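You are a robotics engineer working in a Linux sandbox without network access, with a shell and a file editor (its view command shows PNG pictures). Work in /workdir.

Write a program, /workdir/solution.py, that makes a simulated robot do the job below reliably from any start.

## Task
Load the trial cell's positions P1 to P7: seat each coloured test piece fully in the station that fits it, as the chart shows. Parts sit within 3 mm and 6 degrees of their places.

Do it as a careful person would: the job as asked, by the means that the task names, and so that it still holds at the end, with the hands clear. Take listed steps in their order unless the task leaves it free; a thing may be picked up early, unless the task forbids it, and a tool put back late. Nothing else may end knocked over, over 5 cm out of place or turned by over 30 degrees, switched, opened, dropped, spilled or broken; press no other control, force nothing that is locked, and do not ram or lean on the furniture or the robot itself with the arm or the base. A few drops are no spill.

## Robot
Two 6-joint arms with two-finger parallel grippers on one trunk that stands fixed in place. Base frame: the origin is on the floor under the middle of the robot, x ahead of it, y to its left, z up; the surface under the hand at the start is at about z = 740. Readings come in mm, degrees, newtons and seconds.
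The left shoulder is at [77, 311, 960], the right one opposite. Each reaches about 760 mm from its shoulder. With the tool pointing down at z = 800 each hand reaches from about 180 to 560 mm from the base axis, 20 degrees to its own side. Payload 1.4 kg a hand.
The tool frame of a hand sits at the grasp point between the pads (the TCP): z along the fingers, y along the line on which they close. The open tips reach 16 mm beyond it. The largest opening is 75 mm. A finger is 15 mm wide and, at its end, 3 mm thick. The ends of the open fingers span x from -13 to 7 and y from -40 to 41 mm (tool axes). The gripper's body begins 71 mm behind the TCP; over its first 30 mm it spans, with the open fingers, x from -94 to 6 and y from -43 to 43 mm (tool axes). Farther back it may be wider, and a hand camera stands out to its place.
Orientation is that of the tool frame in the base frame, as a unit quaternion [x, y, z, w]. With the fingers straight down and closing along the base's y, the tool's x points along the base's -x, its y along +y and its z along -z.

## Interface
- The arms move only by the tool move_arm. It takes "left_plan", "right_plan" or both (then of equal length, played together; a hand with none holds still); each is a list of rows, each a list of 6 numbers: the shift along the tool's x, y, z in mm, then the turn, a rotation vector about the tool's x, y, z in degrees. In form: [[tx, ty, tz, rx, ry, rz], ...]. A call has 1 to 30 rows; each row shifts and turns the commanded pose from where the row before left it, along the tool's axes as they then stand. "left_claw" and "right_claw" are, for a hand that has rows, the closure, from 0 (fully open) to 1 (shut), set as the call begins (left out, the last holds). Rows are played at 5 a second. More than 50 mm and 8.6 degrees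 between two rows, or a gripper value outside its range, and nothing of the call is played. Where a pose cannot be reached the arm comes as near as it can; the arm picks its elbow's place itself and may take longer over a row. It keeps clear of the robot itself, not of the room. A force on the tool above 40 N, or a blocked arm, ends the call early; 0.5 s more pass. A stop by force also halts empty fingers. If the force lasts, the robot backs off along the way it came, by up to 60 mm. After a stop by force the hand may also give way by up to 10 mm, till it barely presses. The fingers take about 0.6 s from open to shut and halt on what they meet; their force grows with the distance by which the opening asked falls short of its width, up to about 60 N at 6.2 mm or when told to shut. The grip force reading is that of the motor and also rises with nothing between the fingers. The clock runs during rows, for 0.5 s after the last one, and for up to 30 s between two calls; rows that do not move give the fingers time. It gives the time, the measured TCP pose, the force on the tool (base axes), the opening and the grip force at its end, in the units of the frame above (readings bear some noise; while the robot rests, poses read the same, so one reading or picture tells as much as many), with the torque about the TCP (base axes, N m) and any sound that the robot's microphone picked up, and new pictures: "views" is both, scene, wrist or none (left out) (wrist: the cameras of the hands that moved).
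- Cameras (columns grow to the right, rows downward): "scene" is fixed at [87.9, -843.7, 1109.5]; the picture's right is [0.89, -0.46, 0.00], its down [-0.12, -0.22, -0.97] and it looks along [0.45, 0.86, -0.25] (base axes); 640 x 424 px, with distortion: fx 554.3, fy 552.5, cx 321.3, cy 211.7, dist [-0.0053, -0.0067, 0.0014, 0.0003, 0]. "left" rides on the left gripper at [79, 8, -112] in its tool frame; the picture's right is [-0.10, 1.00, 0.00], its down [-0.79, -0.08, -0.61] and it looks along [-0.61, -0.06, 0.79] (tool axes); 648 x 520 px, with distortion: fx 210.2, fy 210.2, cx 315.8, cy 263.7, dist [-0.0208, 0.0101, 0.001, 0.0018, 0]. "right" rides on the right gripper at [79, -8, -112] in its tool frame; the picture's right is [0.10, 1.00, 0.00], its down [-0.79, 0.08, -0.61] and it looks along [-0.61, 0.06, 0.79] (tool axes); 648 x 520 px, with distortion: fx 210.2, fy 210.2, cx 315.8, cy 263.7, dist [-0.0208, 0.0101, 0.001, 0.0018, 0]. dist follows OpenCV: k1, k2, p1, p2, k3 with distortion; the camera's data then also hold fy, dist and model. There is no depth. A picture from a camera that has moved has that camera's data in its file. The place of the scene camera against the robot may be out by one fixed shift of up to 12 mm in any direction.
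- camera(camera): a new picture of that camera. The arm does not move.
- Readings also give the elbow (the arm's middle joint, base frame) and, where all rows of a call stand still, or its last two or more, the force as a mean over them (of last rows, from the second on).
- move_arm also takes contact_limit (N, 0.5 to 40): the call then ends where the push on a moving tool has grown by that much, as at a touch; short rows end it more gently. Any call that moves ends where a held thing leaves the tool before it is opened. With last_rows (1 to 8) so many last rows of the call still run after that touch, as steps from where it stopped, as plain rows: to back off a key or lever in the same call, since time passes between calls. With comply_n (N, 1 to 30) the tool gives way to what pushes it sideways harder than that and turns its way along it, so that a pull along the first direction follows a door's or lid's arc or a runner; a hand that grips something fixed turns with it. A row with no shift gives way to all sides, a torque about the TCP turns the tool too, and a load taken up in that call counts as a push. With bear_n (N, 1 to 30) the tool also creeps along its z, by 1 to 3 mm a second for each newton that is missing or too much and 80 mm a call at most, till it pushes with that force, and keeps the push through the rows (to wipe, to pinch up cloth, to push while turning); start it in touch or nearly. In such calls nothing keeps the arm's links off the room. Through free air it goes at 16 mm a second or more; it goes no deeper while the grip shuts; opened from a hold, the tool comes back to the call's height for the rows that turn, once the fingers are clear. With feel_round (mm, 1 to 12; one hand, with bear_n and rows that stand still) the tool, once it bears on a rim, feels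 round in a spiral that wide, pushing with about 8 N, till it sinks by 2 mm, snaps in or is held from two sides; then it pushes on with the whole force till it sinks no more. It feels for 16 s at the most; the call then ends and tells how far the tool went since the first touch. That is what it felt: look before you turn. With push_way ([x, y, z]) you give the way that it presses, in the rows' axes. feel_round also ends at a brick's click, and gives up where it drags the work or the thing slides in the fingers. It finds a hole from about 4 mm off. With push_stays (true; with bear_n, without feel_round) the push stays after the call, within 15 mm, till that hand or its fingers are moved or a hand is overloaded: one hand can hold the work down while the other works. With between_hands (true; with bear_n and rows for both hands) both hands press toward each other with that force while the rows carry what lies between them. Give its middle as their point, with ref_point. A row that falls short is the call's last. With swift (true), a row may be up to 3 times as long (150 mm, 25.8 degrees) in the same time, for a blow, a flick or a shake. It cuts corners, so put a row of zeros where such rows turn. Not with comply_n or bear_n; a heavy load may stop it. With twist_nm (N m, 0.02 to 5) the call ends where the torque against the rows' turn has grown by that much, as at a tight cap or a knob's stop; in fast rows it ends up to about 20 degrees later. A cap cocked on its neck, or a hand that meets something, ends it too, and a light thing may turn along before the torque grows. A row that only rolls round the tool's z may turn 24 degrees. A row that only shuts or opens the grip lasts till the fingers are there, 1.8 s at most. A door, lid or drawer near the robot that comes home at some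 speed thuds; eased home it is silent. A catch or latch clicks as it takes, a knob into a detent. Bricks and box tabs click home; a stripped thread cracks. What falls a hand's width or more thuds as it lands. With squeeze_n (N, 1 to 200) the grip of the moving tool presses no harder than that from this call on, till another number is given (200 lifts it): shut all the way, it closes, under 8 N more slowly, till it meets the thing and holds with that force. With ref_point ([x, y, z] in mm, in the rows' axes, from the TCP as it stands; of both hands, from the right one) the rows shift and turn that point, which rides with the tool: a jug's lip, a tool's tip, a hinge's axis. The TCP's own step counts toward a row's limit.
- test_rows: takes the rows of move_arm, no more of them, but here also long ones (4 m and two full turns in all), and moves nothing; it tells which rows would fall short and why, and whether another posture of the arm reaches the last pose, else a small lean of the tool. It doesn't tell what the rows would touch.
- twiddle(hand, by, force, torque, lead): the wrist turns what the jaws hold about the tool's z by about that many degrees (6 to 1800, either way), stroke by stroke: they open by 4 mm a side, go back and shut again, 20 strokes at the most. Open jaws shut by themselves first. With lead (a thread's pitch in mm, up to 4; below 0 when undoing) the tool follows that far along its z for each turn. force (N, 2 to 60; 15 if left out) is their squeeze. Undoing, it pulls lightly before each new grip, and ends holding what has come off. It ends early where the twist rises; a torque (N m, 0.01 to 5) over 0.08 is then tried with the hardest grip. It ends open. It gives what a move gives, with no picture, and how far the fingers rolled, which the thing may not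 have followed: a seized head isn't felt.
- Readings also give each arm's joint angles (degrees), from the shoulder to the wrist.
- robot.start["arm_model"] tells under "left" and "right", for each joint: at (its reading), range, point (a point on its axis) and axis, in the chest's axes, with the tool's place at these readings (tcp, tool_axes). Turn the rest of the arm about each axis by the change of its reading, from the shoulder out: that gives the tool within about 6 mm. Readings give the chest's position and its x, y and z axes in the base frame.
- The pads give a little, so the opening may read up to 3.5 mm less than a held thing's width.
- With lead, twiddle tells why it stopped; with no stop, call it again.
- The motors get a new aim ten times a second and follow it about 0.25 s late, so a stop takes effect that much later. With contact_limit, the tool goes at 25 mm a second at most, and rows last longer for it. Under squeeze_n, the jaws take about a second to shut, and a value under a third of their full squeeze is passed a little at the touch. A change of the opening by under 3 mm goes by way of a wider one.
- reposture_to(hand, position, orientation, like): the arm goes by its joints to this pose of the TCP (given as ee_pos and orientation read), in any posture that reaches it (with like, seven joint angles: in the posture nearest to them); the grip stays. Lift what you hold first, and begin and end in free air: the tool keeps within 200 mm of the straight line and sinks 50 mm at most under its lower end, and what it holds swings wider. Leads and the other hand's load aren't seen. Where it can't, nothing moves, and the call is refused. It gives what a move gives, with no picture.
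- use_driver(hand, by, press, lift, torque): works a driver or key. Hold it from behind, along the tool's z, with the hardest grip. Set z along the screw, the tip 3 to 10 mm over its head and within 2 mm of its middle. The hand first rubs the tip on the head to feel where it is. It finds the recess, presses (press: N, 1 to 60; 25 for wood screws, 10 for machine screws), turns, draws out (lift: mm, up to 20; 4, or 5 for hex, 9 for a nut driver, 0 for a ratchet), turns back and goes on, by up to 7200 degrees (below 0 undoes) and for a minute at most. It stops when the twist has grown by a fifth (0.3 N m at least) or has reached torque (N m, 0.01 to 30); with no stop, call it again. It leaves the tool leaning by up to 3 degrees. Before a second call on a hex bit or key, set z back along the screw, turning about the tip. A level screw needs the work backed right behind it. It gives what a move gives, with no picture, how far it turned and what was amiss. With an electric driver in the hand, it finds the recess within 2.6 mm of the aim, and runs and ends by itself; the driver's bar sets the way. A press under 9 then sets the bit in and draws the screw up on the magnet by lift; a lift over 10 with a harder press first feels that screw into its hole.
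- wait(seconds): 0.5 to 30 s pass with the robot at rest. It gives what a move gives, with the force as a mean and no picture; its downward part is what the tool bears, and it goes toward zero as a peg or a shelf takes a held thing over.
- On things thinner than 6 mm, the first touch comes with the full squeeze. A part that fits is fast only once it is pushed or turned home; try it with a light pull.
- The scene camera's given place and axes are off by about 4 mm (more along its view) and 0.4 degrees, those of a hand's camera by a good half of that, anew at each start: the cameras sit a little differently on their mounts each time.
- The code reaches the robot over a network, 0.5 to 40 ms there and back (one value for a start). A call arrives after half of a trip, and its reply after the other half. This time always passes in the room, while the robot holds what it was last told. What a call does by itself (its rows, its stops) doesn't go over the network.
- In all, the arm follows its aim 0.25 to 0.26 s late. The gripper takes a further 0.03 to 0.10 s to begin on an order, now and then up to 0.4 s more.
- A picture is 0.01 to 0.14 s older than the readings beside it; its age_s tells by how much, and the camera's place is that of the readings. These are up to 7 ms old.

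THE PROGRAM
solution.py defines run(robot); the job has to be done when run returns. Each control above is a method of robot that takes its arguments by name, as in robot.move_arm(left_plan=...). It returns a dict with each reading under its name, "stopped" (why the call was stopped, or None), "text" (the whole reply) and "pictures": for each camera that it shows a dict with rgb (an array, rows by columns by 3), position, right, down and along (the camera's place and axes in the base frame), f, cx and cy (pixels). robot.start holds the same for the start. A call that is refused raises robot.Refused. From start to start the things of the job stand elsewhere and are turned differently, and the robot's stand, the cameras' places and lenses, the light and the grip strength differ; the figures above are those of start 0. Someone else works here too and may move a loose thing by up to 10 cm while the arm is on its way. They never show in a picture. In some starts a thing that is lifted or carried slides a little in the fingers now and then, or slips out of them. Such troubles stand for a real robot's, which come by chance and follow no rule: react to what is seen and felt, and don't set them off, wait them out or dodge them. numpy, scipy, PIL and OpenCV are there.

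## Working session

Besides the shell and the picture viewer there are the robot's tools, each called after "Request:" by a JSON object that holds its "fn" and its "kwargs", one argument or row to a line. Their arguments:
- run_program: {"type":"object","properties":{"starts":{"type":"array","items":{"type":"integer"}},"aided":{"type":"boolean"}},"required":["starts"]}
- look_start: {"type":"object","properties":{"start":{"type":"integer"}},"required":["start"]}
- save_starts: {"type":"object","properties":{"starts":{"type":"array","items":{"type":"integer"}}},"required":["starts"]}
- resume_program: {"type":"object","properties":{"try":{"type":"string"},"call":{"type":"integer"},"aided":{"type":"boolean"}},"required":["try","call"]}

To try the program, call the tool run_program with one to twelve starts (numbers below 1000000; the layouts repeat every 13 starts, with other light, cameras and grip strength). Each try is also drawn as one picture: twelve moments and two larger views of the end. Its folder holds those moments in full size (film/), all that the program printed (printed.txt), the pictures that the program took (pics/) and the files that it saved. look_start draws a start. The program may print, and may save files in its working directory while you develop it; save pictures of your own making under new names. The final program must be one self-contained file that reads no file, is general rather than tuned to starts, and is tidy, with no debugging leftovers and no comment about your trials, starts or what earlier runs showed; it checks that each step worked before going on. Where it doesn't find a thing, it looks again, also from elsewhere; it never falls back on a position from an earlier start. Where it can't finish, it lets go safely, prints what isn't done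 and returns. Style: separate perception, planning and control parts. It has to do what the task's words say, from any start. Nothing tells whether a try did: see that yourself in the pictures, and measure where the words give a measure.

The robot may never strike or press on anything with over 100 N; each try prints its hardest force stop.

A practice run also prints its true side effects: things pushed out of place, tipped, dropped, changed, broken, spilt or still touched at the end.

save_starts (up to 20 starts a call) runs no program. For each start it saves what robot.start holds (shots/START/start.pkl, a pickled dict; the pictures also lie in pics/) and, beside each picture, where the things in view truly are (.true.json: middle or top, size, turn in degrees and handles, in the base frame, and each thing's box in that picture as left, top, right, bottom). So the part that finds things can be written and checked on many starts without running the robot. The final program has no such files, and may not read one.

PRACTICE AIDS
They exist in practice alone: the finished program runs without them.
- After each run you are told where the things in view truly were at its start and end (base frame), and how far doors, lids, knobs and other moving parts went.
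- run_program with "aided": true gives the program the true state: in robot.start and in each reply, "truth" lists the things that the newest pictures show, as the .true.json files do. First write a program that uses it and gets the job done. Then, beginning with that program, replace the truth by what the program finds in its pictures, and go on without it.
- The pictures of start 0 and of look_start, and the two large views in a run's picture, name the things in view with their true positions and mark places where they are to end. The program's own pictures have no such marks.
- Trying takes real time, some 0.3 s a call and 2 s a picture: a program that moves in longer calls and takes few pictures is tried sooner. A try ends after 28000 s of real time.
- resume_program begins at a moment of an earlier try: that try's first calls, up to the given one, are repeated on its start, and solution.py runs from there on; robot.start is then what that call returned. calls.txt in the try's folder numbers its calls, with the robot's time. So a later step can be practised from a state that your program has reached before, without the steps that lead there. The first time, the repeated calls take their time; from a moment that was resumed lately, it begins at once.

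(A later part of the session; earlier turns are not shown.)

```bash
cd /workdir && cat src/40_planning.py
```

```text
# ======================================================================================== planning

HOVER = 55.             # height over a grasp from which a hand comes down
OVER_STATION = 30.      # gap over a station's mouth to which a piece is carried
EASY_ELBOW = 48.        # a straighter elbow leaves the arm stiff and clumsy along its length
MOUTH_GAP = 11.         # gap over a station's mouth at which a piece is lined up
LEAST_CLEARANCE, TRAVEL_CLEARANCE = 2.5, 25.
GRAZE = -1.             # the least clearance in a tight place; the solids are drawn a little too large
LEAST_BITE, TIGHT_ROOM = 6., 9.
REGRIP_COST, ROLL_COST = 4., 5.
TOOL_DOWN = spin(Y, 180)
PARKED_ARMS = {hand: arm_solids(hand, PARKED) for hand in SIDES}


class Mishap(Exception):
    """A step cannot be done or did not go as planned; the job looks again and goes on from what it finds."""


@dataclass
class Grips:
    """Ways to hold a piece: tool poses in the piece's frame, with their pinches and costs."""
    poses: np.ndarray
    pinches: np.ndarray
    costs: np.ndarray


def bite(pinch, tool):
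    """How far a pad reaches over the face on which it bears; the tool is given in the pinch's frame."""
    across, along = np.meshgrid(*[np.linspace(-size / 2, size / 2, 17) for size in pinch.face])
    x, _, z = carry(inv(tool), np.c_[across.ravel(), 0 * across.ravel(), along.ravel()]).T
    return np.max((FINGER_TIP - z) * (-8 < x) * (x < 3))


def bite_cost(depth):
    return (max(18 - depth, 0) / 5) ** 2 + 2 * max(9 - depth, 0)


def grips_of(piece):
    """The grips that leave the lower part of a piece free for its station."""
    grips, pinches = [], [pinch for pinch in piece.pinches if pinch.turn is not END_TO_END]
    for pinch, height, lean, short in product(pinches, piece.grip_heights, range(-65, 71, 5), (0, 4, 8, 11, 14)):
        tool = shift(z=height) @ spin(Y, -lean) @ TOOL_DOWN @ shift(2, 0, -short)
        depth = bite(pinch, tool)
        if depth > LEAST_BITE:
            grips.append((pinch.turn @ tool, pinch, pinch.cost + ((lean - 10) / 32) ** 2 + bite_cost(depth) + short / 16))
    return Grips(*(np.array(column) for column in zip(*grips)))


def makeshift_grips(pinch):
    """Grips from all sides and all along a face, down to the very fingertips."""
    grips = []
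    for lean, part in product(range(-90, 90, 10), (0, -.2, .2, -.36, .36)):
        x, z = part * np.array(pinch.face) * (np.arange(2) == np.argmax(pinch.face))
        tool = shift(x, 0, z) @ spin(Y, -lean) @ TOOL_DOWN @ shift(2)
        grips += [(pinch.turn @ tool @ shift(z=depth - bite(pinch, tool)), pinch,
                   pinch.cost + bite_cost(depth) + (part / .25) ** 2) for depth in (LEAST_BITE, 9, 13, 18)]
    return Grips(*(np.array(column) for column in zip(*grips)))


def way_out(tool, upward):
    """The direction nearest to `upward` in which open jaws slide off a piece without touching it."""
    return way_across(upward, tool[..., :3, Y])


def clearance_cost(clearance, least=LEAST_CLEARANCE):
    cost = (np.maximum(14 - clearance, 0) / 6) ** 2 + 6 * np.maximum(LEAST_CLEARANCE - clearance, 0)
    return np.where(clearance < least, np.inf, cost)


def near_edge(points):
    """From 0 in the middle of the table to 1 where a falling piece may well go over its edge."""
    return ramp(np.minimum(points[..., X] - TABLE_X[0], TABLE_Y[1] - np.abs(points[..., Y])), 200, 70)


def drop_risk(points):
    """A measure of the harm that may come of a piece slipping out somewhere along these points."""
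    among_stations = ramp(off_plate(points), 40, 0)
    harm = ((points[:, Z] - TABLE_LEVEL) / 80) ** 2 + 2 * among_stations + 4 * near_edge(points)
    return harm[1:] @ norm(np.diff(points, axis=0), axis=1)


class Site:
    """What it costs one hand to hold a piece at one pose, for each grip.

    The costs begin as lower bounds; `check` makes one of them exact. The jaws may meet a piece on
    the table a little askew, as they straighten it when they close."""

    def __init__(self, planner, hand, piece, pose, grips, taking, over_floor=LEAST_CLEARANCE):
        self.planner, self.hand, self.piece, self.grips = planner, hand, piece, grips
        self.openings = np.array([pinch.opening if taking else pinch.release for pinch in grips.pinches])
        stationed = piece.in_station(pose)
        self.upward = piece.axis if stationed else UP
        self.rise = piece.stroke + OVER_STATION if stationed else HOVER
        rocks = np.array([0, -6, 6, -12, 12] if taking and not stationed else [0])
        square = pose @ piece.symmetries @ grips.poses[:, None]
        self.options = np.concatenate([square @ spin(X, rock) for rock in rocks], 1)
        self.floor = np.full(self.options.shape[:2], -np.inf)
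        for opening in np.unique(self.openings):
            chosen = (self.openings == opening)[:, None] & (self.options[..., Z, Z] < -.25)
            skin = hand_points(hand, opening)
            rows = self.options[chosen][:, Z]
            heights = rows[:, :3] @ skin[ConvexHull(skin).vertices].T + rows[:, 3:]
            self.floor[chosen] = heights.min(1) - floor_under(*pose[:2, 3])
        possible = self.floor >= over_floor
        rolled = np.abs(piece.symmetries[:, Z, Z]) < .9
        self.askew = (np.abs(rocks)[:, None] / 1.5 + ROLL_COST * rolled).ravel()
        self.posture = np.full(self.floor.shape, np.inf)
        self.posture[possible] = planner.posture_cost(hand, self.options[possible])
        self.bounds = self.posture + self.askew + clearance_cost(self.floor, over_floor)
        self.costs = self.bounds.min(1)
        self.tools = {}

    def check(self, grip):
        if grip in self.tools:
            return
        order = np.argsort(self.bounds[grip])[:12]
        order = order[np.isfinite(self.bounds[grip, order])]
        tools = self.options[grip, order]
        lines = moved(tools, np.linspace(0, self.rise, 5)[:, None, None] * way_out(tools, self.upward))
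        room = self.planner.clearance(self.hand, lines, self.openings[grip], self.piece)
        posture = np.maximum(self.posture[grip, order], self.planner.posture_cost(self.hand, lines[-1]))
        costs = posture + self.askew[order] + clearance_cost(np.minimum(room.min(0), self.floor[grip, order]))
        costs += self.planner.sight_cost(self.hand, tools, self.piece)
        self.costs[grip], self.tools[grip] = costs.min(), tools[costs.argmin()]


def cheapest_grip(*sites):
    """The grip that costs least at all these sites together: (cost, grip)."""
    while True:
        totals = sites[0].grips.costs + sum(site.costs for site in sites)
        grip = int(totals.argmin())
        if np.isinf(totals[grip]) or all(grip in site.tools for site in sites):
            return totals[grip], grip
        for site in sites:
            if np.isfinite(sum(other.costs[grip] for other in sites)):
                site.check(grip)


@dataclass
class Transfer:
    """One pick and place: to the piece's station, or to a pose on the table if a goal is given."""
    hand: str
    pinch: Pinch
    tool: np.ndarray    # the tool's pose as it takes the piece
    upward: np.ndarray  # the direction in which the piece is lifted
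    goal: np.ndarray | None
    cost: float


def transfer_between(source, target, goal, further=0.):
    cost, grip = cheapest_grip(source, target)
    if np.isinf(cost):
        return None
    return Transfer(source.hand, source.grips.pinches[grip], source.tools[grip], source.upward, goal, cost + further)


class Planner:
    """Chooses grips, viewpoints and paths from what is known of the cell, the pieces and the arms."""

    def __init__(self, calibration, places):
        self.calibration, self.places = calibration, places
        self.hands = list(SIDES)
        self.grips = {piece: grips_of(piece) for piece in PIECES}

    # ---- costs

    def posture_cost(self, hand, tools):
        joints = self.calibration.readings_for(hand, tools)
        room = joint_room(joints)
        twisted = np.nan_to_num(((joints[..., 4] - 90) / 70) ** 2 + (joints[..., 5] / 150) ** 2)
        stretched = np.nan_to_num(np.maximum(EASY_ELBOW - joints[..., 2], 0) / 6) ** 2
        return np.where((room < 5) | (stretched > 8), np.inf, (np.maximum(22 - room, 0) / 12) ** 2 + twisted + stretched)

    def obstacles(self, hand, without):
        """Solids to keep off, each with an extra margin."""
        to_cell = inv(self.calibration.cell)
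        robot = [(solid.placed(to_cell), 6) for solid in (*STAND, *PARKED_ARMS[other_hand(hand)])]
        loose = [(solid, 3) for solid in solids_of(self.places, without)]
        return [(solid, 0) for solid in FIXED_OBSTACLES] + robot + loose

    def clearance(self, hand, tools, opening, piece=None, held=None, enough=14., every=1):
        """The least distance of the hand and wrist from everything but the piece, which they may hold."""
        skin = hand_points(hand, opening)[::every]
        if held is not None:
            skin = np.vstack([skin, carry(held, piece.shape.samples[0][::6])])
        joints = np.nan_to_num(joints_for(hand, self.calibration.cell @ tools))
        _, bend, wrist, _ = (inv(self.calibration.cell) @ frame for frame in arm_frames(hand, joints))
        motors = np.array([[0., 0., 0.], [0., 0., 65.], [50., 0., 0.]])
        points = np.concatenate([carry(tools, skin), carry(wrist, motors), bend[..., None, :3, 3]], -2)
        return self.room(hand, points, np.r_[np.where(skin[:, Z] < -45, 3, 0), 40, 38, 34, 45], piece, enough)

    def sight_cost(self, hand, tools, piece):
        """The cost of things that stand between the hand's camera and the piece."""
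        points = sight_line(hand)
        return 4 * ramp(self.room(hand, carry(tools, points), np.zeros(len(points)), piece, 10.), 10, -5)

    def room(self, hand, points, radii, piece, enough, margins=True):
        """The least distance of each set of balls from everything but the piece."""
        gaps = np.minimum(points[..., Z] - TABLE_LEVEL - radii, enough)
        low, high = points - (radii + enough + 6)[:, None], points + (radii + enough + 6)[:, None]
        lowest, highest = low.reshape(-1, 3).min(0), high.reshape(-1, 3).max(0)
        for solid, margin in self.obstacles(hand, piece):
            if (lowest < solid.high).all() and (highest > solid.low).all():
                near = np.nonzero((low < solid.high).all(-1) & (high > solid.low).all(-1))
                gaps[near] = np.minimum(gaps[near], solid.distance(points[near]) - radii[near[-1]] - margin * margins)
        return gaps.min(-1)

    # ---- picking and placing

    def pick_site(self, hand, piece, pose=None):
        return Site(self, hand, piece, self.places[piece] if pose is None else pose, self.grips[piece], taking=True)

    def place_site(self, hand, piece, goal):
        return Site(self, hand, piece, goal, self.grips[piece], taking=False)

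    def free_spots(self, piece, hands, count):
        """Free places on the table that these hands reach with ease, the handiest first."""
        spots = np.stack(np.meshgrid(np.arange(-250., 110, 30), np.arange(-520., 521, 40)), -1).reshape(-1, 2)
        points = at_height(spots, TABLE_LEVEL + 5)
        gaps = np.min([solid.distance(points) for solid in (PLATE, *solids_of(self.places, piece))], 0)
        in_base = carry(self.calibration.cell, points)
        under_stand = STAND[0].distance(at_height(in_base[:, :2], STAND[0].middle[Z]))
        costs = sum(((norm((in_base - shoulder_of(hand))[:, :2], axis=1) - 400) / 100) ** 2 for hand in hands)
        costs = costs + 4 * ramp(gaps, 110, 60) + 4 * near_edge(spots) + norm(spots - piece.seat[:2, 3], axis=1) / 300
        costs[(gaps < 60) | (under_stand < 110)] = np.inf
        return [spots[k] for k in np.argsort(costs)[:count] if np.isfinite(costs[k])]

    def table_poses(self, piece, hands, rests):
        for spot in self.free_spots(piece, hands, 5):
            for rest in rests:
                for yaw in piece.yaws[::2] if rest[Z, Z] > .9 else range(0, 180, 30):
                    yield resting(piece, spin(Z, yaw) @ rest, *spot)

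    def plan_transfer(self, piece):
        """The next pick and place that brings a loose piece toward its station, or None."""
        hands = self.hands if self.lifts_freely(piece) else []
        sources = {hand: self.pick_site(hand, piece) for hand in hands}
        stations = {hand: self.place_site(hand, piece, piece.seat) for hand in self.hands}
        plans = [transfer_between(sources[hand], stations[hand], None) for hand in hands]

        def least_cost():
            return min((plan.cost for plan in plans if plan), default=np.inf)

        relays = [(cheapest_grip(sources[first])[0] + cheapest_grip(stations[second])[0], first, second)
                  for first in hands for second in self.hands]
        for bound, first, second in sorted(relays):
            for goal in self.table_poses(piece, (first, second), piece.rests[:1]):
                if bound + REGRIP_COST + 2 >= least_cost():
                    break
                further = cheapest_grip(self.pick_site(second, piece, goal), stations[second])[0] + REGRIP_COST
                if further < least_cost():
                    plans.append(transfer_between(sources[first], self.place_site(first, piece, goal), goal, further))
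        return min(filter(None, plans), key=lambda plan: plan.cost, default=None) or self.plan_shift(piece)

    def plan_shift(self, piece):
        """A pick and place that brings a piece to any handy spot of the table, or None."""
        sources = [self.pick_site(hand, piece) for hand in self.hands if self.lifts_freely(piece)]
        sources = sorted((site for site in sources if np.isfinite(cheapest_grip(site)[0])), key=cheapest_grip)
        for source in sources:
            for goal in self.table_poses(piece, (source.hand,), piece.rests[:1]):
                plan = transfer_between(source, self.place_site(source.hand, piece, goal), goal)
                if plan:
                    return plan
        return self.plan_rescue(piece)

    def piece_room(self, piece, offsets):
        """How far a piece stays from the things round it when it is shifted by these offsets."""
        skin = carry(self.places[piece], piece.shape.samples[0][::3])
        return self.room(self.hands[0], skin + offsets[..., None, :], np.zeros(len(skin)), piece, 5., margins=False)

    def lifts_freely(self, piece):
        """Whether nothing hangs over a piece."""
        rooms = self.piece_room(piece, np.arange(0, 100, 8.)[:, None] * UP)
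        return piece.in_station(self.places[piece]) or rooms.min() > min(rooms[0], 0) - 1.5

    def ways_out(self, hand, piece, tool, opening):
        """The best direction in which to bring a piece out of a tight place with this grip, and its cost."""
        ways = carry(tool @ spin(Y, np.arange(-90, 91, 15)), -UP[None])[:, 0] - tool[:3, 3]
        ways = ways[ways[:, Z] > .1]
        steps = np.array([[5, 0], [12, 0], [22, 0], [36, 0], [HOVER, 0], [HOVER, 30], [HOVER, 60]])
        offsets = steps[:, :1, None] * ways + steps[:, 1:, None] * UP
        tools, free = moved(tool, offsets), self.piece_room(piece, offsets)
        costs = clearance_cost(self.clearance(hand, tools, opening, piece), GRAZE) + self.posture_cost(hand, tools)
        costs = (costs + np.where(free < -1.5, np.inf, (5 - free) / 2)).max(0) + 2 * (1 - ways[:, Z])
        return ways[costs.argmin()], costs.min()

    def tight_grips(self, hand, piece):
        """All tool poses in which barely open jaws get round a piece: (cost, pinch, tool)."""
        for pinch in (replace(pinch, room=TIGHT_ROOM) for pinch in piece.pinches):
            grips = makeshift_grips(pinch)
            site = Site(self, hand, piece, self.places[piece], grips, taking=True, over_floor=.5)
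            costs = site.bounds + grips.costs[:, None]
            tools, costs = site.options[np.isfinite(costs)], costs[np.isfinite(costs)]
            for every in (7, 1):
                rooms = [self.clearance(hand, tools[k:k + 300], pinch.opening, piece, every=every)
                         for k in range(0, len(tools), 300)]
                rooms = np.concatenate([[], *rooms])
                tools, costs, rooms = (values[rooms >= GRAZE] for values in (tools, costs, rooms))
            yield from ((cost, pinch, tool) for cost, tool in zip(costs + clearance_cost(rooms, GRAZE), tools))

    def rescues(self, piece):
        """Ways to get a piece out of a tight place with any grip at all, as yet without a goal."""
        choices = [(*choice, hand) for hand in self.hands for choice in self.tight_grips(hand, piece)]
        for cost, pinch, tool, hand in sorted(choices, key=lambda choice: choice[0])[:400]:
            upward, further = self.ways_out(hand, piece, tool, pinch.opening)
            if np.isfinite(further):
                plan = Transfer(hand, pinch, tool, upward, None, cost + further + self.sight_cost(hand, tool, piece))
                room = TIGHT_ROOM + max(self.grasp_room(plan, piece) - TIGHT_ROOM / 2, 0)
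                yield replace(plan, pinch=replace(pinch, room=min(room, FULL_OPENING - pinch.width)))

    def plan_rescue(self, piece):
        """A pick and place that brings a piece from a tight place to the open table, or None."""
        plans = []
        for plan in sorted(islice(self.rescues(piece), 40), key=lambda plan: plan.cost):
            if all(norm(vector_of(inv(other.tool) @ plan.tool)[3:]) > 18 for other in plans):
                held = squared_up(piece, inv(plan.tool) @ self.places[piece], plan.pinch)
                goal, further = self.plan_rest(plan.hand, piece, held, plan.pinch)
                plans.append(replace(plan, goal=goal, cost=plan.cost + further / 2))
                if further < 8 * REGRIP_COST or len(plans) > 4:
                    break
        return min((plan for plan in plans if plan.goal is not None), key=lambda plan: plan.cost, default=None)

    def blocker_of(self, piece, plan, neighbours):
        """A loose neighbour that is worth moving out of the way of a poor or missing plan, or None."""
        cost = np.inf if plan is None else plan.cost
        for other in neighbours if cost > 3 * REGRIP_COST else ():
            place = self.places.pop(other)
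            better = self.plan_transfer(piece)
            self.places[other] = place
            if better and better.cost + 2 * REGRIP_COST < cost and self.plan_shift(other):
                return other
        return None

    def grasp_room(self, plan, piece):
        """The hand's least clearance on its way down to a grasp; below 0 if that is out of reach."""
        line = moved(plan.tool, np.linspace(0, HOVER, 5)[:, None] * way_out(plan.tool, plan.upward))
        reached = joint_room(self.calibration.readings_for(plan.hand, line)).min() > 4
        return self.clearance(plan.hand, line, plan.pinch.opening, piece).min() if reached else -np.inf

    def plan_placing(self, hand, piece, held, pinch, goal):
        """Of the poses that are as good as the goal, the best for the piece as it is held, and its cost."""
        site = Site(self, hand, piece, goal, Grips(inv(held)[None], np.array([pinch]), np.zeros(1)), taking=False)
        cost, grip = cheapest_grip(site)
        return site.tools[grip] @ held if np.isfinite(cost) else None, cost

    def plan_rest(self, hand, piece, held, pinch):
        """A pose on the table, or else just over it, to leave a held piece and take it again; and its cost."""
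        station = min((self.place_site(name, piece, piece.seat) for name in self.hands), key=cheapest_grip)
        best, best_cost = None, np.inf
        for height, hands in product((0, 6, 14, 25), ((hand, station.hand), (hand,))):
            for goal in self.table_poses(piece, hands, piece.rests):
                pose, cost = self.plan_placing(hand, piece, held, pinch, moved(goal, height * UP))
                cost += REGRIP_COST * (goal[Z, Z] < .9)
                if cost + cheapest_grip(station)[0] + 2 < best_cost:
                    regrip = self.pick_site(station.hand, piece, goal)
                    cost += min(cheapest_grip(regrip, station)[0], cheapest_grip(regrip)[0] + 8 * REGRIP_COST, 100)
                    best, best_cost = (pose, cost) if cost < best_cost else (best, best_cost)
            if best is not None:
                break
        return best, best_cost

    # ---- looking

    def nearest_first(self, target):
        """The hands, by their distance from a point of the cell."""
        point = carry(self.calibration.cell, np.array([target], float))[0]
        return sorted(self.hands, key=lambda hand: norm(point - shoulder_of(hand)))

    def viewpoint(self, hand, target, distance, turn=0., lean=20.):
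        """A free tool pose that points at the target from about this distance, or None."""
        x, y = (carry(self.calibration.cell, np.array([target], float))[0] - shoulder_of(hand))[:2]
        heading = np.degrees(np.arctan2(y, x)) - vector_of(self.calibration.cell)[5]
        turns, leans, extras = (axis.ravel() for axis in np.meshgrid(
            np.arange(-75, 76, 15), np.arange(-30, 71, 10), np.array([0, 40, 80, 140, 220])))
        tools = shift(*target) @ spin(Z, heading + turns) @ spin(Y, -leans) @ TOOL_DOWN @ shift(z=-distance - extras)
        costs = self.posture_cost(hand, tools) + ((turns - turn) / 25) ** 2 + ((leans - lean) / 25) ** 2 + extras / 50
        for batch in np.array_split(np.argsort(costs)[:120], 8):
            room = self.clearance(hand, tools[batch], FULL_OPENING, enough=60)
            good = batch[np.isfinite(costs[batch]) & (room > min(50, distance / 3))]
            if len(good):
                return tools[good[0]]
        return None

    # ---- paths

    def exits(self, hand, joints):
        """Paths that lead straight up from a posture, from none to a long one."""
        tool = self.calibration.tool(hand, joints)
        paths = [joints[None]]
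        for height in (25, 50, 80, 120, 170):
            path = self.calibration.readings_for(hand, line_between(tool, moved(tool, UP * height), 15.))
            if joint_room(path).min() < min(3, joint_room(joints) - 1):
                break
            paths.append(path)
        return paths

    def route(self, hand, start, end, opening, piece=None, held=None, margin=TRAVEL_CLEARANCE):
        """A joint path between two postures: straight up, across in free air, and straight down."""
        def clearance(path):
            return self.clearance(hand, self.calibration.tool(hand, path), opening, piece, held, margin)

        def usable(paths):
            rooms = clearance(np.array([path[-1] for path in paths]))
            return [path for path, room in zip(paths, rooms) if room >= min(margin, rooms.max())]

        ups, downs = usable(self.exits(hand, start)), usable(self.exits(hand, end))
        choices = sorted((len(up) + len(down) + 8 * tuck, i, j, tuck) for i, up in enumerate(ups)
                         for j, down in enumerate(downs) for tuck in (0, .3, .6, 1))
        best, best_room = None, -np.inf
        for _, i, j, tuck in choices:
            a, b = ups[i][-1], downs[j][-1]
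            bend = tuck * (PARKED - (a + b) / 2) * [0, 1, 1, 1, 1, 0]
            parts = np.linspace(0, 1, int((np.abs(b - a) + 2 * np.abs(bend)).max() / 3) + 2)[:, None]
            across = a + parts * (b - a) + 4 * parts * (1 - parts) * bend
            rooms = clearance(across)
            if rooms.min() > best_room:
                best, best_room = np.vstack([ups[i][:-1], across, downs[j][-2::-1]]), rooms.min()
            if rooms.min() >= min(margin, rooms[0], rooms[-1]) - .1:
                break
        return best

    def lift_along(self, hand, tools, opening, piece, held):
        """Raises a row of tool poses as little as keeps them clear; their joint angles, or None."""
        lifts = np.arange(0, 171, 10.)
        options = moved(tools[:, None], lifts[:, None] * UP)
        rooms = self.clearance(hand, options, opening, piece, held, TRAVEL_CLEARANCE)
        rooms[joint_room(self.calibration.readings_for(hand, options)) < 4] = -np.inf
        needed = maximum_filter1d(lifts[rooms.argmax(1)], 3)
        way = np.r_[0, np.cumsum(norm(np.diff(tools[:, :3, 3], axis=0), axis=1))]
        tools = moved(tools, (needed - np.abs(way - way[:, None])).max(1)[:, None] * UP)
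        joints = self.calibration.readings_for(hand, tools)
        rooms = self.clearance(hand, tools, opening, piece, held, TRAVEL_CLEARANCE)
        clear = rooms.min() >= min(TRAVEL_CLEARANCE - 3, rooms[0], rooms[-1])
        return joints if clear and joint_room(joints).min() > 2 else None

    def carrying_route(self, hand, start, end, opening, piece, held):
        """A joint path that keeps a piece low, over the open table and off its edges, as it may slip out."""
        parts = np.linspace(0, 1, 33)[:, None]
        tools = self.calibration.tool(hand, start + parts * (end - start))
        middles = (tools @ held)[:, :3, 3]
        line = at_height((middles[0] + parts * (middles[-1] - middles[0]))[:, :2], middles[[0, -1], Z].min())
        aside = np.minimum(4 * np.minimum(parts, 1 - parts), 1) * [1, 0, 0]
        routes = []
        for lane in (line, PLATE_X[0] - 50, PLATE_X[0] - 100):
            across = self.lift_along(hand, moved(tools, line + aside * (lane - line) - middles), opening, piece, held)
            if across is not None:
                up, down = (self.calibration.readings_for(hand, line_between(*self.calibration.tool(hand, np.array(pair))))
                            for pair in ((start, across[0]), (across[-1], end)))
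                routes.append(np.vstack([up[:-1], across, down[1:]]))
        risks = [drop_risk((self.calibration.tool(hand, path) @ held)[:, :3, 3]) for path in routes]
        return routes[np.argmin(risks)] if routes else self.route(hand, start, end, opening, piece, held)
```

```bash
cd /workdir && cat dev/hooks.py dev/build.py dev/sm.py dev/vw.py dev/ed.py dev/rec.py
```

```text
import os,pickle,time,atexit,traceback
cv2.setNumThreads(1)
np.set_printoptions(precision=1,suppress=True,linewidth=170)
_S=dict(t=0,n=0,log=[],views=0,robot=None)
def _out(*a):
    with open('log.txt','a') as f: print(f"{_S['t']:6.1f}",*a,file=f)
def _rec(*a):
    with open('rec.pkl','ab') as f: pickle.dump((_S['t'],)+a,f)
def _crop(view,piece,pose,tag):
    """pose: piece in cell"""
    uv=view.project(pose[None,:3,3])[0];r=int(np.clip(55*view.focal[0]/max(norm(pose[:3,3]-view.pose[:3,3]),60),25,90))
    k=300/(2*r);M=np.array([[k,0,150-k*uv[0]],[0,k,150-k*uv[1]]])
    im=cv2.warpAffine(view.image,M,(300,300),flags=cv2.INTER_CUBIC).clip(0,255);im=(255*(im/255)**.7).astype(np.uint8)
    for shape,P,col in((CELL,EYE,(0,255,255)),(piece.shape,pose,(0,255,0) if piece.hue!=135 else (255,0,0))):
        pts=shape.edges_seen_from((inv(P)@view.pose)[:3,3])[0];loc=carry(inv(view.pose)@P,pts);ok=view.shows(loc)
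        for s in list(view.robot)+([x.placed(inv(view.pose)@pose) for x in piece.shape.solids] if shape is CELL else []): ok&=~s.hides(np.zeros(3),loc)
        for p in view.pixels(loc[ok])*k+M[:,2]:
            if np.abs(p).max()<400: cv2.circle(im,tuple((p*8).astype(int)),4,col,-1,cv2.LINE_AA,3)
    cv2.putText(im,f"{_S['views']} {tag}",(3,14),0,.45,(255,255,0));os.makedirs('dbg',exist_ok=True)
    _S['n']+=1;cv2.imwrite(f"dbg/{_S['n']:03d}_v{_S['views']}_{tag.split()[0]}_{piece.name.split()[-1]}.jpg",im[...,::-1])
def _truth(piece):
    for t in _S.get('truth') or []:
        if t['name'].split()[-1]==piece.name.split()[-1]: return f"T{t['centre']} y{t['yaw']} t{t['tilt']}"
    return ''
def dbg(kind,*a):
    if kind=='start':
        r=_S['robot']=a[0]
        if 'truth' in r.start:
            cam=r.camera
            def camera(**k):
                rep=cam(**k);_S['truth']=rep.get('truth');return rep
            try: r.camera=camera
            except Exception as e: _out('nohook',e)
        return
    if _S['robot'] is None: return
    if kind=='sent':
        arm=a[0];_S['t']=arm.reply['t']
        _rec('sent',arm.hand,arm.joints,arm.command,arm.reply[arm.hand+'_wrist_force'],arm.reply[arm.hand+'_moment'],arm.weight,arm.opening)
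        if arm.reply['stopped']: _out('STOP',arm.reply['text'][:400])
    elif kind=='anchor':
        if a[0].reply.get('stopped'): _out('NOTE anchor stopped',a[0].reply['stopped'])
    elif kind=='mount': _out('mount',vector_of(a[0].change),round(a[0].quality,2))
    elif kind=='view':
        ob,hand,view,fit,exp,pic=a;_S['views']+=1;arm=ob.arms[hand]
        _out(f"v{_S['views']} {hand[0]} q{fit.quality:.2f} n{fit.count}",vector_of(fit.change),'' if view.registered else 'UNREG')
        _rec('view',_S['views'],hand,{**{k:v for k,v in pic.items() if k!='rgb'},'png':cv2.imencode('.png',pic['rgb'])[1]},ob.whites[hand],exp@inv(fit.change) if view.registered else exp,fit.information,view.registered,ob.mounts[hand],arm.joints,arm.command,arm.opening,{p.name:v for p,v in ob.places.items()},ob.calibration.values)
    elif kind=='spot':
        view,piece,s=a
        if s is not None and s.grain<1.1: _crop(view,piece,s.pose,f'spot {s.score:.2f}');_out('  spot',piece.name,f'{s.score:.2f}',vector_of(s.pose));_rec('spot',_S['views'],piece.name,s.pose,s.score)
    elif kind=='track':
        view,piece,s=a;_crop(view,piece,s.pose,f'track {s.score:.2f}');_out('  track',piece.name,f'{s.score:.2f}',vector_of(s.pose),_truth(piece));_rec('track',_S['views'],piece.name,s.pose,s.score)
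    elif kind=='held':
        ob,view,hand,piece,g,fit,slid=a;g=held=g.pose;q=fit.quality;change=fit.change;P=view.pose@inv(ob.mounts[hand])@held
        _crop(view,piece,P,f'held {q:.2f}');_out(f'  held q{q:.2f} chg',vector_of(change),'SLID' if slid else '',P[:3,3],_truth(piece));_rec('held',_S['views'],piece.name,held,g,q,slid,_S.get('truth'))
    elif kind=='station':
        view,piece,s=a;pose,q=(s.pose,s.score) if s else (piece.seat,0);_crop(view,piece,pose,f'station {q:.2f}');_out('  STATION',piece.name,f'q{q:.2f} g{view.grain(pose):.1f}',piece.off_seat(pose),_truth(piece));_rec('station',_S['views'],piece.name,pose,q)
    elif kind=='follow':
        arm,aim,ways=a;_rec('follow',arm.hand,aim,ways,arm.joints,arm.command,arm.weight,arm.gripped)
    elif kind=='shake':
        arm,q,st,f=a;_rec('shake',arm.hand,q,st,f,arm.joints,arm.command,arm.weight,arm.droop.copy())
    elif kind=='tap':
        arm,ch,tp,bf=a;_rec('tap',arm.hand,ch,tp,bf,arm.joints,arm.command)
    elif kind=='swing':
        arm,an,bf=a;_rec('swing',arm.hand,an,bf,arm.joints,arm.command,arm.weight)
    elif kind=='pick': _out('  pick',a[0].name,f'h{a[1]:.0f}',a[2])
    elif kind=='gripped':
        hand,piece,plan,before=a;_out('GRIP',piece.name,hand.arm.opening,'want',plan.pinch.width,'at',before[:3,3]);_rec('gripped',piece.name,before,hand.arm.opening)
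    elif kind in('line_up','inside','lowered','pressed'): _out(' ',kind,a[1],'F',a[0].arm.reply[a[0].name+'_wrist_force']);_rec(kind,a[0].piece.name,a[1])
    elif kind=='located':
        views,piece,pose,score,_=a;_out('NOTE located',piece.name,f'{score:.2f}',pose[:3,3],pose[2,:3],len(views),_truth(piece));_rec('located',piece.name,pose,score,_S.get('truth'))
        for v in views: _crop(v,piece,pose,f'located {score:.2f}')
    elif kind=='glimpses':
        if a[1]: _out('NOTE glimpses',a[0],np.array(a[1])[:,:2].round().tolist())
    elif kind=='MISHAP':
        _out('MISHAP',a[0])
        if not isinstance(a[0],Mishap): _out('NOTE',traceback.format_exc())
    elif kind=='blocker':
        if a[0]: _out('NOTE blocker',a[0].name)
    elif kind=='plan':
        job,piece,plan=a;_out('PLAN',piece.name,plan.hand,f'lean {np.degrees(np.arccos(-plan.tool[2,2])):.0f} w{plan.pinch.width:.0f}+{plan.pinch.room:.0f} c{plan.cost:.1f}',plan.tool[:3,3],'->',None if plan.goal is None else plan.goal[:3,3])
    elif kind=='surveyed':
        j=a[0];c=j.observer.calibration;_out('cell',c.values[:6],'L',c.values[6:15],'R',c.values[21:30])
        for p,s in j.observer.sightings.items(): _out('  ',p.name,(c.cell@s.pose)[:3,3],f'{s.score:.2f} {s.grain:.1f}')
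    else: _out(kind,*a)

_DROP=None
if _DROP:
    _follow=Arm.follow;_tj=Hand.travel_to_joints;_S['dropped']={}
    def _travel(self,joints,margin=TRAVEL_CLEARANCE):
        p=self.piece
        if p is not None and _S['dropped'].get(p,0)<_DROP.get('each',1) and np.abs(joints-self.arm.joints).max()>10:
            self.trim=np.zeros(6);self.arm.anchor()
            path=self.planner.carrying_route(self.name,self.arm.joints,joints,self.arm.opening,p,self.held)
            path=resampled(path,norm(np.diff(self.calibration.tool(self.name,path)[:,:3,3],axis=0),axis=1),np.linspace(0,1,100))
            M=(self.calibration.tool(self.name,path)@self.held)[:,:3,3]
            over=np.flatnonzero(PLATE.distance(at_height(M[:,:2],0))<10);over=over[over>2]
            if len(over):
                k=int(np.random.default_rng().choice(over));_S['dropped'][p]=_S['dropped'].get(p,0)+1
                self.arm.follow(path[:k+1],.4);g=self.arm.gripped
                _out('NOTE inject drop',p.name,(self.tool@self.held)[:3,3])
                self.arm.open(g+4);self.arm.send([STILL]*3);self.arm.gripped=g;self.arm.grip()
        return _tj(self,joints,margin)
    Hand.travel_to_joints=_travel
    _load=Job.load;_S['loaded']=set()
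    def _ld(self,piece):
        if piece not in _S['loaded'] and PIECES.index(piece) in _DROP.get('only',range(7)): _S['loaded'].add(piece);_load(self,piece)
    Job.load=_ld
    _vf=Job.views_for
    def _views(self,piece,slant):
        for n,v in enumerate(_vf(self,piece,slant)):
            _out('  truth',piece.name,_truth(piece));_rec('truth',piece.name,_S.get('truth'))
            yield v
            if n>=_DROP.get('views',99): return
    Job.views_for=_views
"""python3 dev/build.py [final] : src/*.py -> solution.py (dev: with hooks) and dev/sol.py"""
import glob,sys,re
src=''.join(open(f).read() for f in sorted(glob.glob('/workdir/src/*.py')))
dev=src+'\n\n'+open('/workdir/dev/hooks.py').read()
open('/workdir/dev/sol.py','w').write(dev)
if 'final' in sys.argv: open('/workdir/solution.py','w').write(''.join(l for l in src.splitlines(True) if not l.strip().startswith('dbg(')))
elif 'dev' in sys.argv: open('/workdir/solution.py','w').write(dev.replace('_DROP=None','_DROP='+(sys.argv[2] if len(sys.argv)>2 else 'None')))
"""condensed log: python3 dev/sm.py 014 [start]"""
import sys,glob,re,numpy as np
def nums(l): return [float(x) for x in re.search(r'\[([^\]]*)\]',l).group(1).replace(',',' ').split()]
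for d in sorted(glob.glob(f'/workdir/runs/{sys.argv[1]}_start{sys.argv[2] if len(sys.argv)>2 else "*"}')):
    print('==',d.split('/')[-1]);cur=''
    for l in open(d+'/log.txt'):
        w=l.split()
        if len(w)<2: continue
        k=w[1]
        if k=='PLAN':
            if cur: print(cur)
            cur=f"{float(w[0]):4.0f} {w[3]} {w[4][0]} l{w[6]} {w[7]} {w[8]}"+('' if l.strip().endswith('None') else ' RELAY')+' '
        elif k=='pick': cur+='p' if 'h0' in l else 'h'
        elif k=='GRIP': cur+=f' G{w[4]} '
        elif k=='held':
            if 'SLID' in l: cur+='[slid %s]'%' '.join('%.0f'%x for x in nums(l))
            elif float(w[2][1:])<.6: cur+='?'
        elif k=='line_up': cur+='u'
        elif k=='lowered': cur+=' L%.0f'%nums(l)[2]
        elif k=='pressed': cur+=' %.0f'%nums(l)[2]
        elif k=='inside': cur+=' in(%.1f %.1f %.1f) '%tuple(nums(l)[:3])
        elif k=='STATION': cur+=(f' S{w[3][:2]}{w[4][2:]}(%.1f'%nums(l)[2]+(' r%.0f %s)'%(nums(l)[3],w[-1][:5]) if 'shaft' in l else ')')) if w[4]!='q0.00' else ' S-'
        elif k in('MISHAP','STOP','NOTE'): cur+=f'\n   !!{l.strip()[:150]}\n     '
        elif 'UNREG' in l: cur+='~'
    print(cur);print(open(d+'/printed.txt').read()[-300:] if glob.glob(d+'/printed.txt') else 'running')
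"""python3 dev/vw.py RUN n1 n2 .. -> v/g.png : whole pictures of these views with the cell's edges"""
import sys; sys.path.insert(0,'/workdir/dev')
from rec import *; import sol; from sol import *
def views(run):
    out={}
    for r in load(run):
        if r[1]=='view':
            _,_,n,h,pic,wh,pose,info,reg,mount,q,c,op,pl,vals=r
            out[n]=dict(t=r[0],hand=h,pic=pic,white=wh,pose=pose,reg=reg,mount=mount,q=q,c=c,op=op,places={p:pl[p.name] for p in PIECES if p.name in pl},vals=vals)
    return out
def make(d):
    pic=dict(d['pic']);pic['rgb']=cv2.imdecode(pic['png'],1);v=View(pic,d['white']);v.pose=d['pose'];v.registered=d['reg']
    v.robot=[s.placed(inv(d['mount'])) for s in hand_solids(d['op'])];return v
def draw(v,shapes,k=1):
    im=(255*(v.image.clip(0,255)/255)**.7).astype(np.uint8);im=cv2.resize(im,None,fx=k,fy=k,interpolation=cv2.INTER_CUBIC)
    for shape,P,col in shapes:
        pts=shape.edges_seen_from((inv(P)@v.pose)[:3,3])[0];loc=carry(inv(v.pose)@P,pts);ok=v.shows(loc)
        for s in v.robot: ok&=~s.hides(np.zeros(3),loc)
        for p in (v.pixels(loc[ok])+.5)*k-.5: cv2.circle(im,tuple((p*8).astype(int)),3,col,-1,cv2.LINE_AA,3)
    return im
if __name__=='__main__':
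    V=views(sys.argv[1]);ims=[]
    for n in map(int,sys.argv[2:]):
        v=make(V[n]);ims.append(draw(v,[(CELL,EYE,(0,255,255))]+[(p.shape,P,(0,255,0)) for p,P in V[n]['places'].items()]))
    while len(ims)%2 and len(ims)>1: ims.append(ims[0]*0)
    cv2.imwrite('/workdir/v/g.png',(np.vstack([np.hstack(ims[k:k+2]) for k in range(0,len(ims),2)]))[...,::-1])
def edit(p,*pairs):
    p='/workdir/'+p;s=open(p).read()
    for a,b in pairs:
        assert s.count(a)==1,(p,a,s.count(a))
        s=s.replace(a,b)
    open(p,'w').write(s)
def between(p,a,b,new):
    p='/workdir/'+p;s=open(p).read();i=s.index(a);j=s.index(b,i) if b else len(s)
    open(p,'w').write(s[:i]+new+s[j:])
import pickle,numpy as np
np.set_printoptions(precision=2,suppress=True,linewidth=170)
def load(run):
    out=[]
    with open(f'/workdir/runs/{run}/rec.pkl','rb') as f:
        while True:
            try: out.append(pickle.load(f))
            except EOFError: break
    return out
```

```bash
cd /workdir && OPENBLAS_NUM_THREADS=1 python3 dev/vw.py 023_start34 1 2 6 7 8 27; grep -n "view" runs/023_start34/log.txt | head -40
```

```text
(no output)
```

View /workdir/v/g.png

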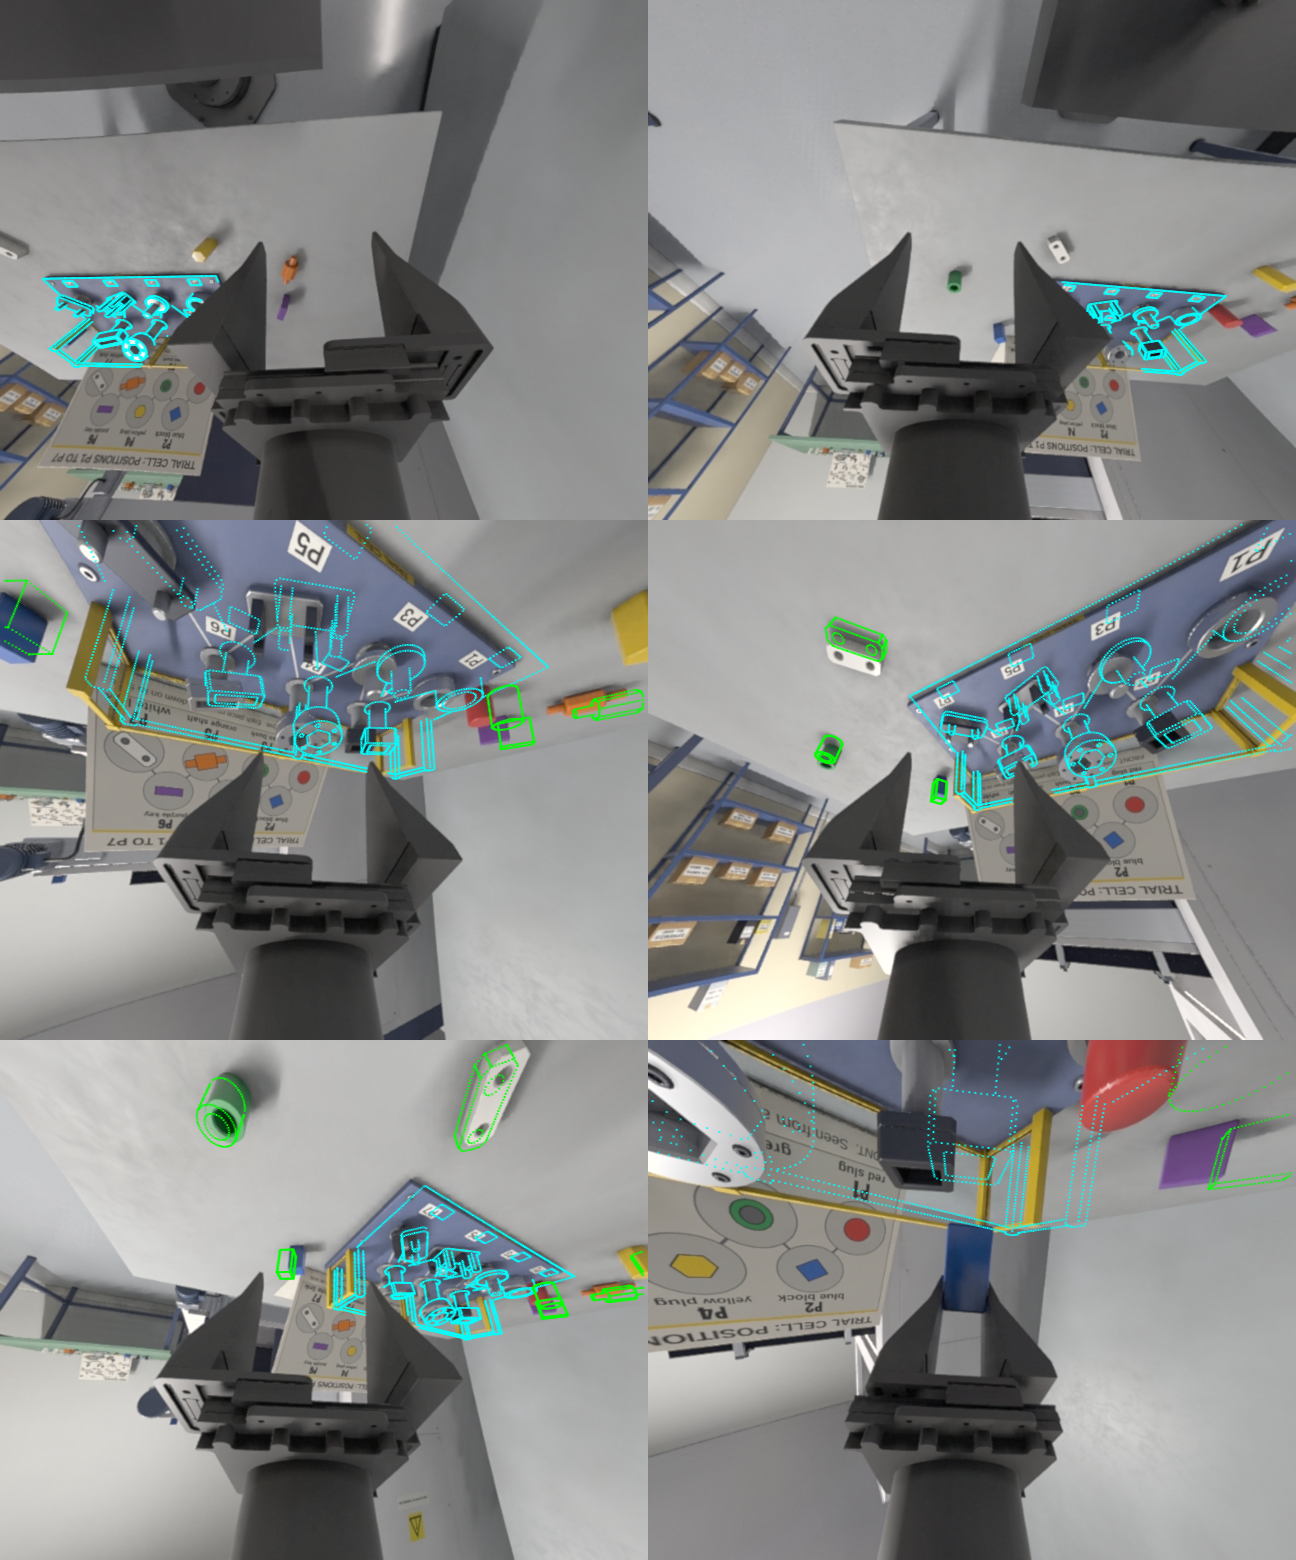

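```bash
cd /workdir && head -60 runs/023_start34/log.txt
```

```text
   0.0 mount [-0.1  0.5 -1.4  0.1 -0.  -0. ] 0.95
   0.0 mount [-0.8 -0.1  1.8  0.1 -0.2 -0.2] 0.94
   0.0 v1 l q0.84 n1682 [-18.8 -13.3   0.6  -2.5   3.5   0.6] 
   0.0 v2 r q0.85 n1314 [-0.3 34.9 22.1  2.1  2.1  0.1] 
  13.0 v3 l q0.87 n2222 [-5.5 -2.2  2.   0.1 -0.3 -0.2] 
  21.4 v4 l q0.88 n2387 [-0.8  1.4 -0.1 -0.2 -0.1 -0.1] 
  30.8 v5 l q0.84 n1720 [ 0.4  0.9  1.9  0.  -0.1 -0. ] 
  44.0 v6 r q0.25 n2289 [13.2 -8.7  4.8 -1.4 -3.  -3.6] UNREG
  52.3 v7 r q0.37 n2221 [-10.9  17.7   2.8   0.7   0.6  -2. ] UNREG
  61.6 v8 r q0.45 n2296 [ -5.7   9.9 -21.6   1.4  -1.9  -0.9] UNREG
  61.6 cell [550.  -41.  751.6  -0.1   0.7   1.5] L [-1.7 -0.1  0.1  3.8 -1.4  1.1  0.4  0.4  0.4] R [-0.5 -0.8 -0.7 -1.1 -0.1 -2.3  0.5  0.2  0.5]
  61.6    blue block [ 732.6 -363.   765.3] 0.88 2.0
  61.6    green bush [ 515.7 -499.2  764.4] 0.81 1.3
  61.6    red slug [528.3 212.4 766.5] 0.94 1.8
  61.6    yellow plug [393.6 192.8 769.4] 0.92 1.6
  61.6    orange shaft [453.7 354.9 754.7] 0.83 1.4
  61.6    purple key [557.4 330.4 762.8] 0.86 1.5
  61.6    white link [ 401.8 -291.6  752. ] 0.92 1.5
  73.7 v9 l q0.89 n1132 [-1.1  0.8  1.3  0.1 -0.2  0.1] 
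  73.7   spot orange shaft 0.78 [-86.2 398.5   2.    0.1  -0.1 157.7]
  79.4 v10 l q0.89 n1059 [-0.5 -0.5 -1.2 -0.2  0.3 -0.1] 
  84.3 v11 l q0.87 n1343 [-1.5 -0.1  0.1 -0.1 -0.1  0.1] 
  84.3 PLAN red slug left lean 20 w34+24 c0.1 [-16.9 254.2  36. ] -> None
  90.5 v12 l q0.88 n1828 [-0.4  0.2 -0.   0.  -0.1 -0. ] 
  90.5   spot purple key 0.85 [ 16.  370.4  12.5  -0.2  -0.3 156.4]
  90.5   spot red slug 0.93 [-15.5 254.3  14.9  -0.   -0.   -7. ]
  94.2 v13 l q0.88 n1669 [ 0.5  0.6  0.1 -0.1  0.  -0.1] 
  94.2   track red slug 0.87 [-15.5 254.3  14.9  -0.   -0.   -6.2] T[547.0, 204.0, 767.0] y-27.0 t0
  94.2   pick red slug h30 [ 1.2 -0.2  4.3 -0.8 -0.3 -0.7]
  98.6 v14 l q0.87 n1215 [-0.4  0.5 -0.4 -0.  -0.1  0. ] 
  98.6   track red slug 0.89 [-15.6 254.1  14.8  -0.1  -0.1  -7.1] T[547.0, 204.0, 767.0] y-27.0 t0
  98.6   pick red slug h0 [ 1.   1.  -0.1 -0.3 -0.   0.9]
 100.3 GRIP red slug 32.6 want 34 at [ 6.4 -1.  20.3]
 102.6 v15 l q0.86 n1839 [-0.9  0.5 -0.5  0.  -0.1  0.1] 
 102.6   held q0.74 chg [-0.2 -0.1 -0.   0.2 -0.2 -0.1]  [-16.5 255.2  69.4] T[546.0, 205.0, 821.0] y-26.0 t1
 108.2 v16 l q0.89 n1788 [ 1.1  0.9  0.2  0.1  0.1 -0.1] 
 108.2   held q0.85 chg [-0.8 -0.1  0.9 -0.1  1.7  0. ]  [ -2.6 165.8  83.5] T[560.0, 115.0, 835.0] y-35.0 t1
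 113.6 v17 l q0.88 n1639 [ 0.9  0.5  0.3 -0.   0.  -0.1] 
 113.6   held q0.84 chg [-0.5 -0.   0.6 -0.   1.4  0. ]  [  3.8 164.8  63.2] T[566.0, 114.0, 815.0] y-35.0 t1
 113.6   line_up [ 0.3  1.1 12.   0.   0.4  0.1] F [-1.3, -0.1, -1.5]
 114.8 v18 l q0.88 n1649 [ 0.6  0.6  0.4 -0.   0.  -0. ] 
 114.8   held q0.82 chg [-0.4 -0.   0.5 -0.   1.4  0. ]  [  3.7 164.1  63.2] T[566.0, 114.0, 815.0] y-35.0 t1
 114.8   line_up [ 0.   0.3 12.  -0.2  0.5  0. ] F [3.0, -0.5, -1.4]
 117.0   lowered [-0.4 -1.2  0.5 -0.3  0.4 -0. ] F [-4.1, 1.7, 0.5]
 119.8   pressed [-0.4  0.5  7.1  0.1  0.7  0.1] F [2.1, -0.9, -1.8]
 122.5   pressed [-1.1 -1.1  0.7  0.2  0.4 -0.1] F [5.2, -1.5, 1.3]
 125.3   pressed [-1.1  0.   0.6  0.  -0.   0. ] F [0.0, -1.4, 2.1]
 125.3 v19 l q0.87 n1336 [-0.1  0.4  0.1  0.  -0.  -0. ] 
 125.3   held q0.76 chg [-0.5 -0.1  0.6 -0.1  1.   0. ]  [ -0.3 165.6  34.8] T[562.0, 115.0, 787.0] y-35.0 t0
 125.3   inside [-0.5  0.6  0.6  0.1  0.   0. ] F [0.0, -1.4, 2.1]
 131.1 v20 l q0.89 n1847 [-1.1  0.4 -0.1  0.1 -0.1  0. ] 
 131.1   STATION red slug q0.93 g0.9 [ 0.2  0.2 -0.5  1.1  1.5  0. ] T[562.0, 115.0, 787.0] y-35.0 t0
 131.1 PLAN blue block right lean 65 w28+24 c4.5 [ 164.8 -332.4   40. ] -> None
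 145.2 v21 r q0.19 n853 [  7.6 -12.    8.   -5.4   1.   -2.5] UNREG
 145.2   spot blue block 0.79 [ 153.4 -322.9   15.    -0.2    0.    33.3]
 145.2 PLAN blue block right lean 60 w28+24 c3.1 [ 149.6 -325.3   32.2] -> None
 151.1 v22 r q0.25 n927 [-8.2  8.  -3.2  2.1  0.2 -0.6] UNREG
 151.1   spot blue block 0.89 [ 151.3 -321.2   17.    -0.5   -0.    34. ]
 156.1 v23 r q0.22 n850 [ 1.4 15.6 21.9  2.7  2.1 -1.8] UNREG
 156.1   track blue block 0.80 [ 151.7 -322.    16.5   -0.6    0.    29.9] T[704.0, -349.0, 767.0] y-56.0 t0
```

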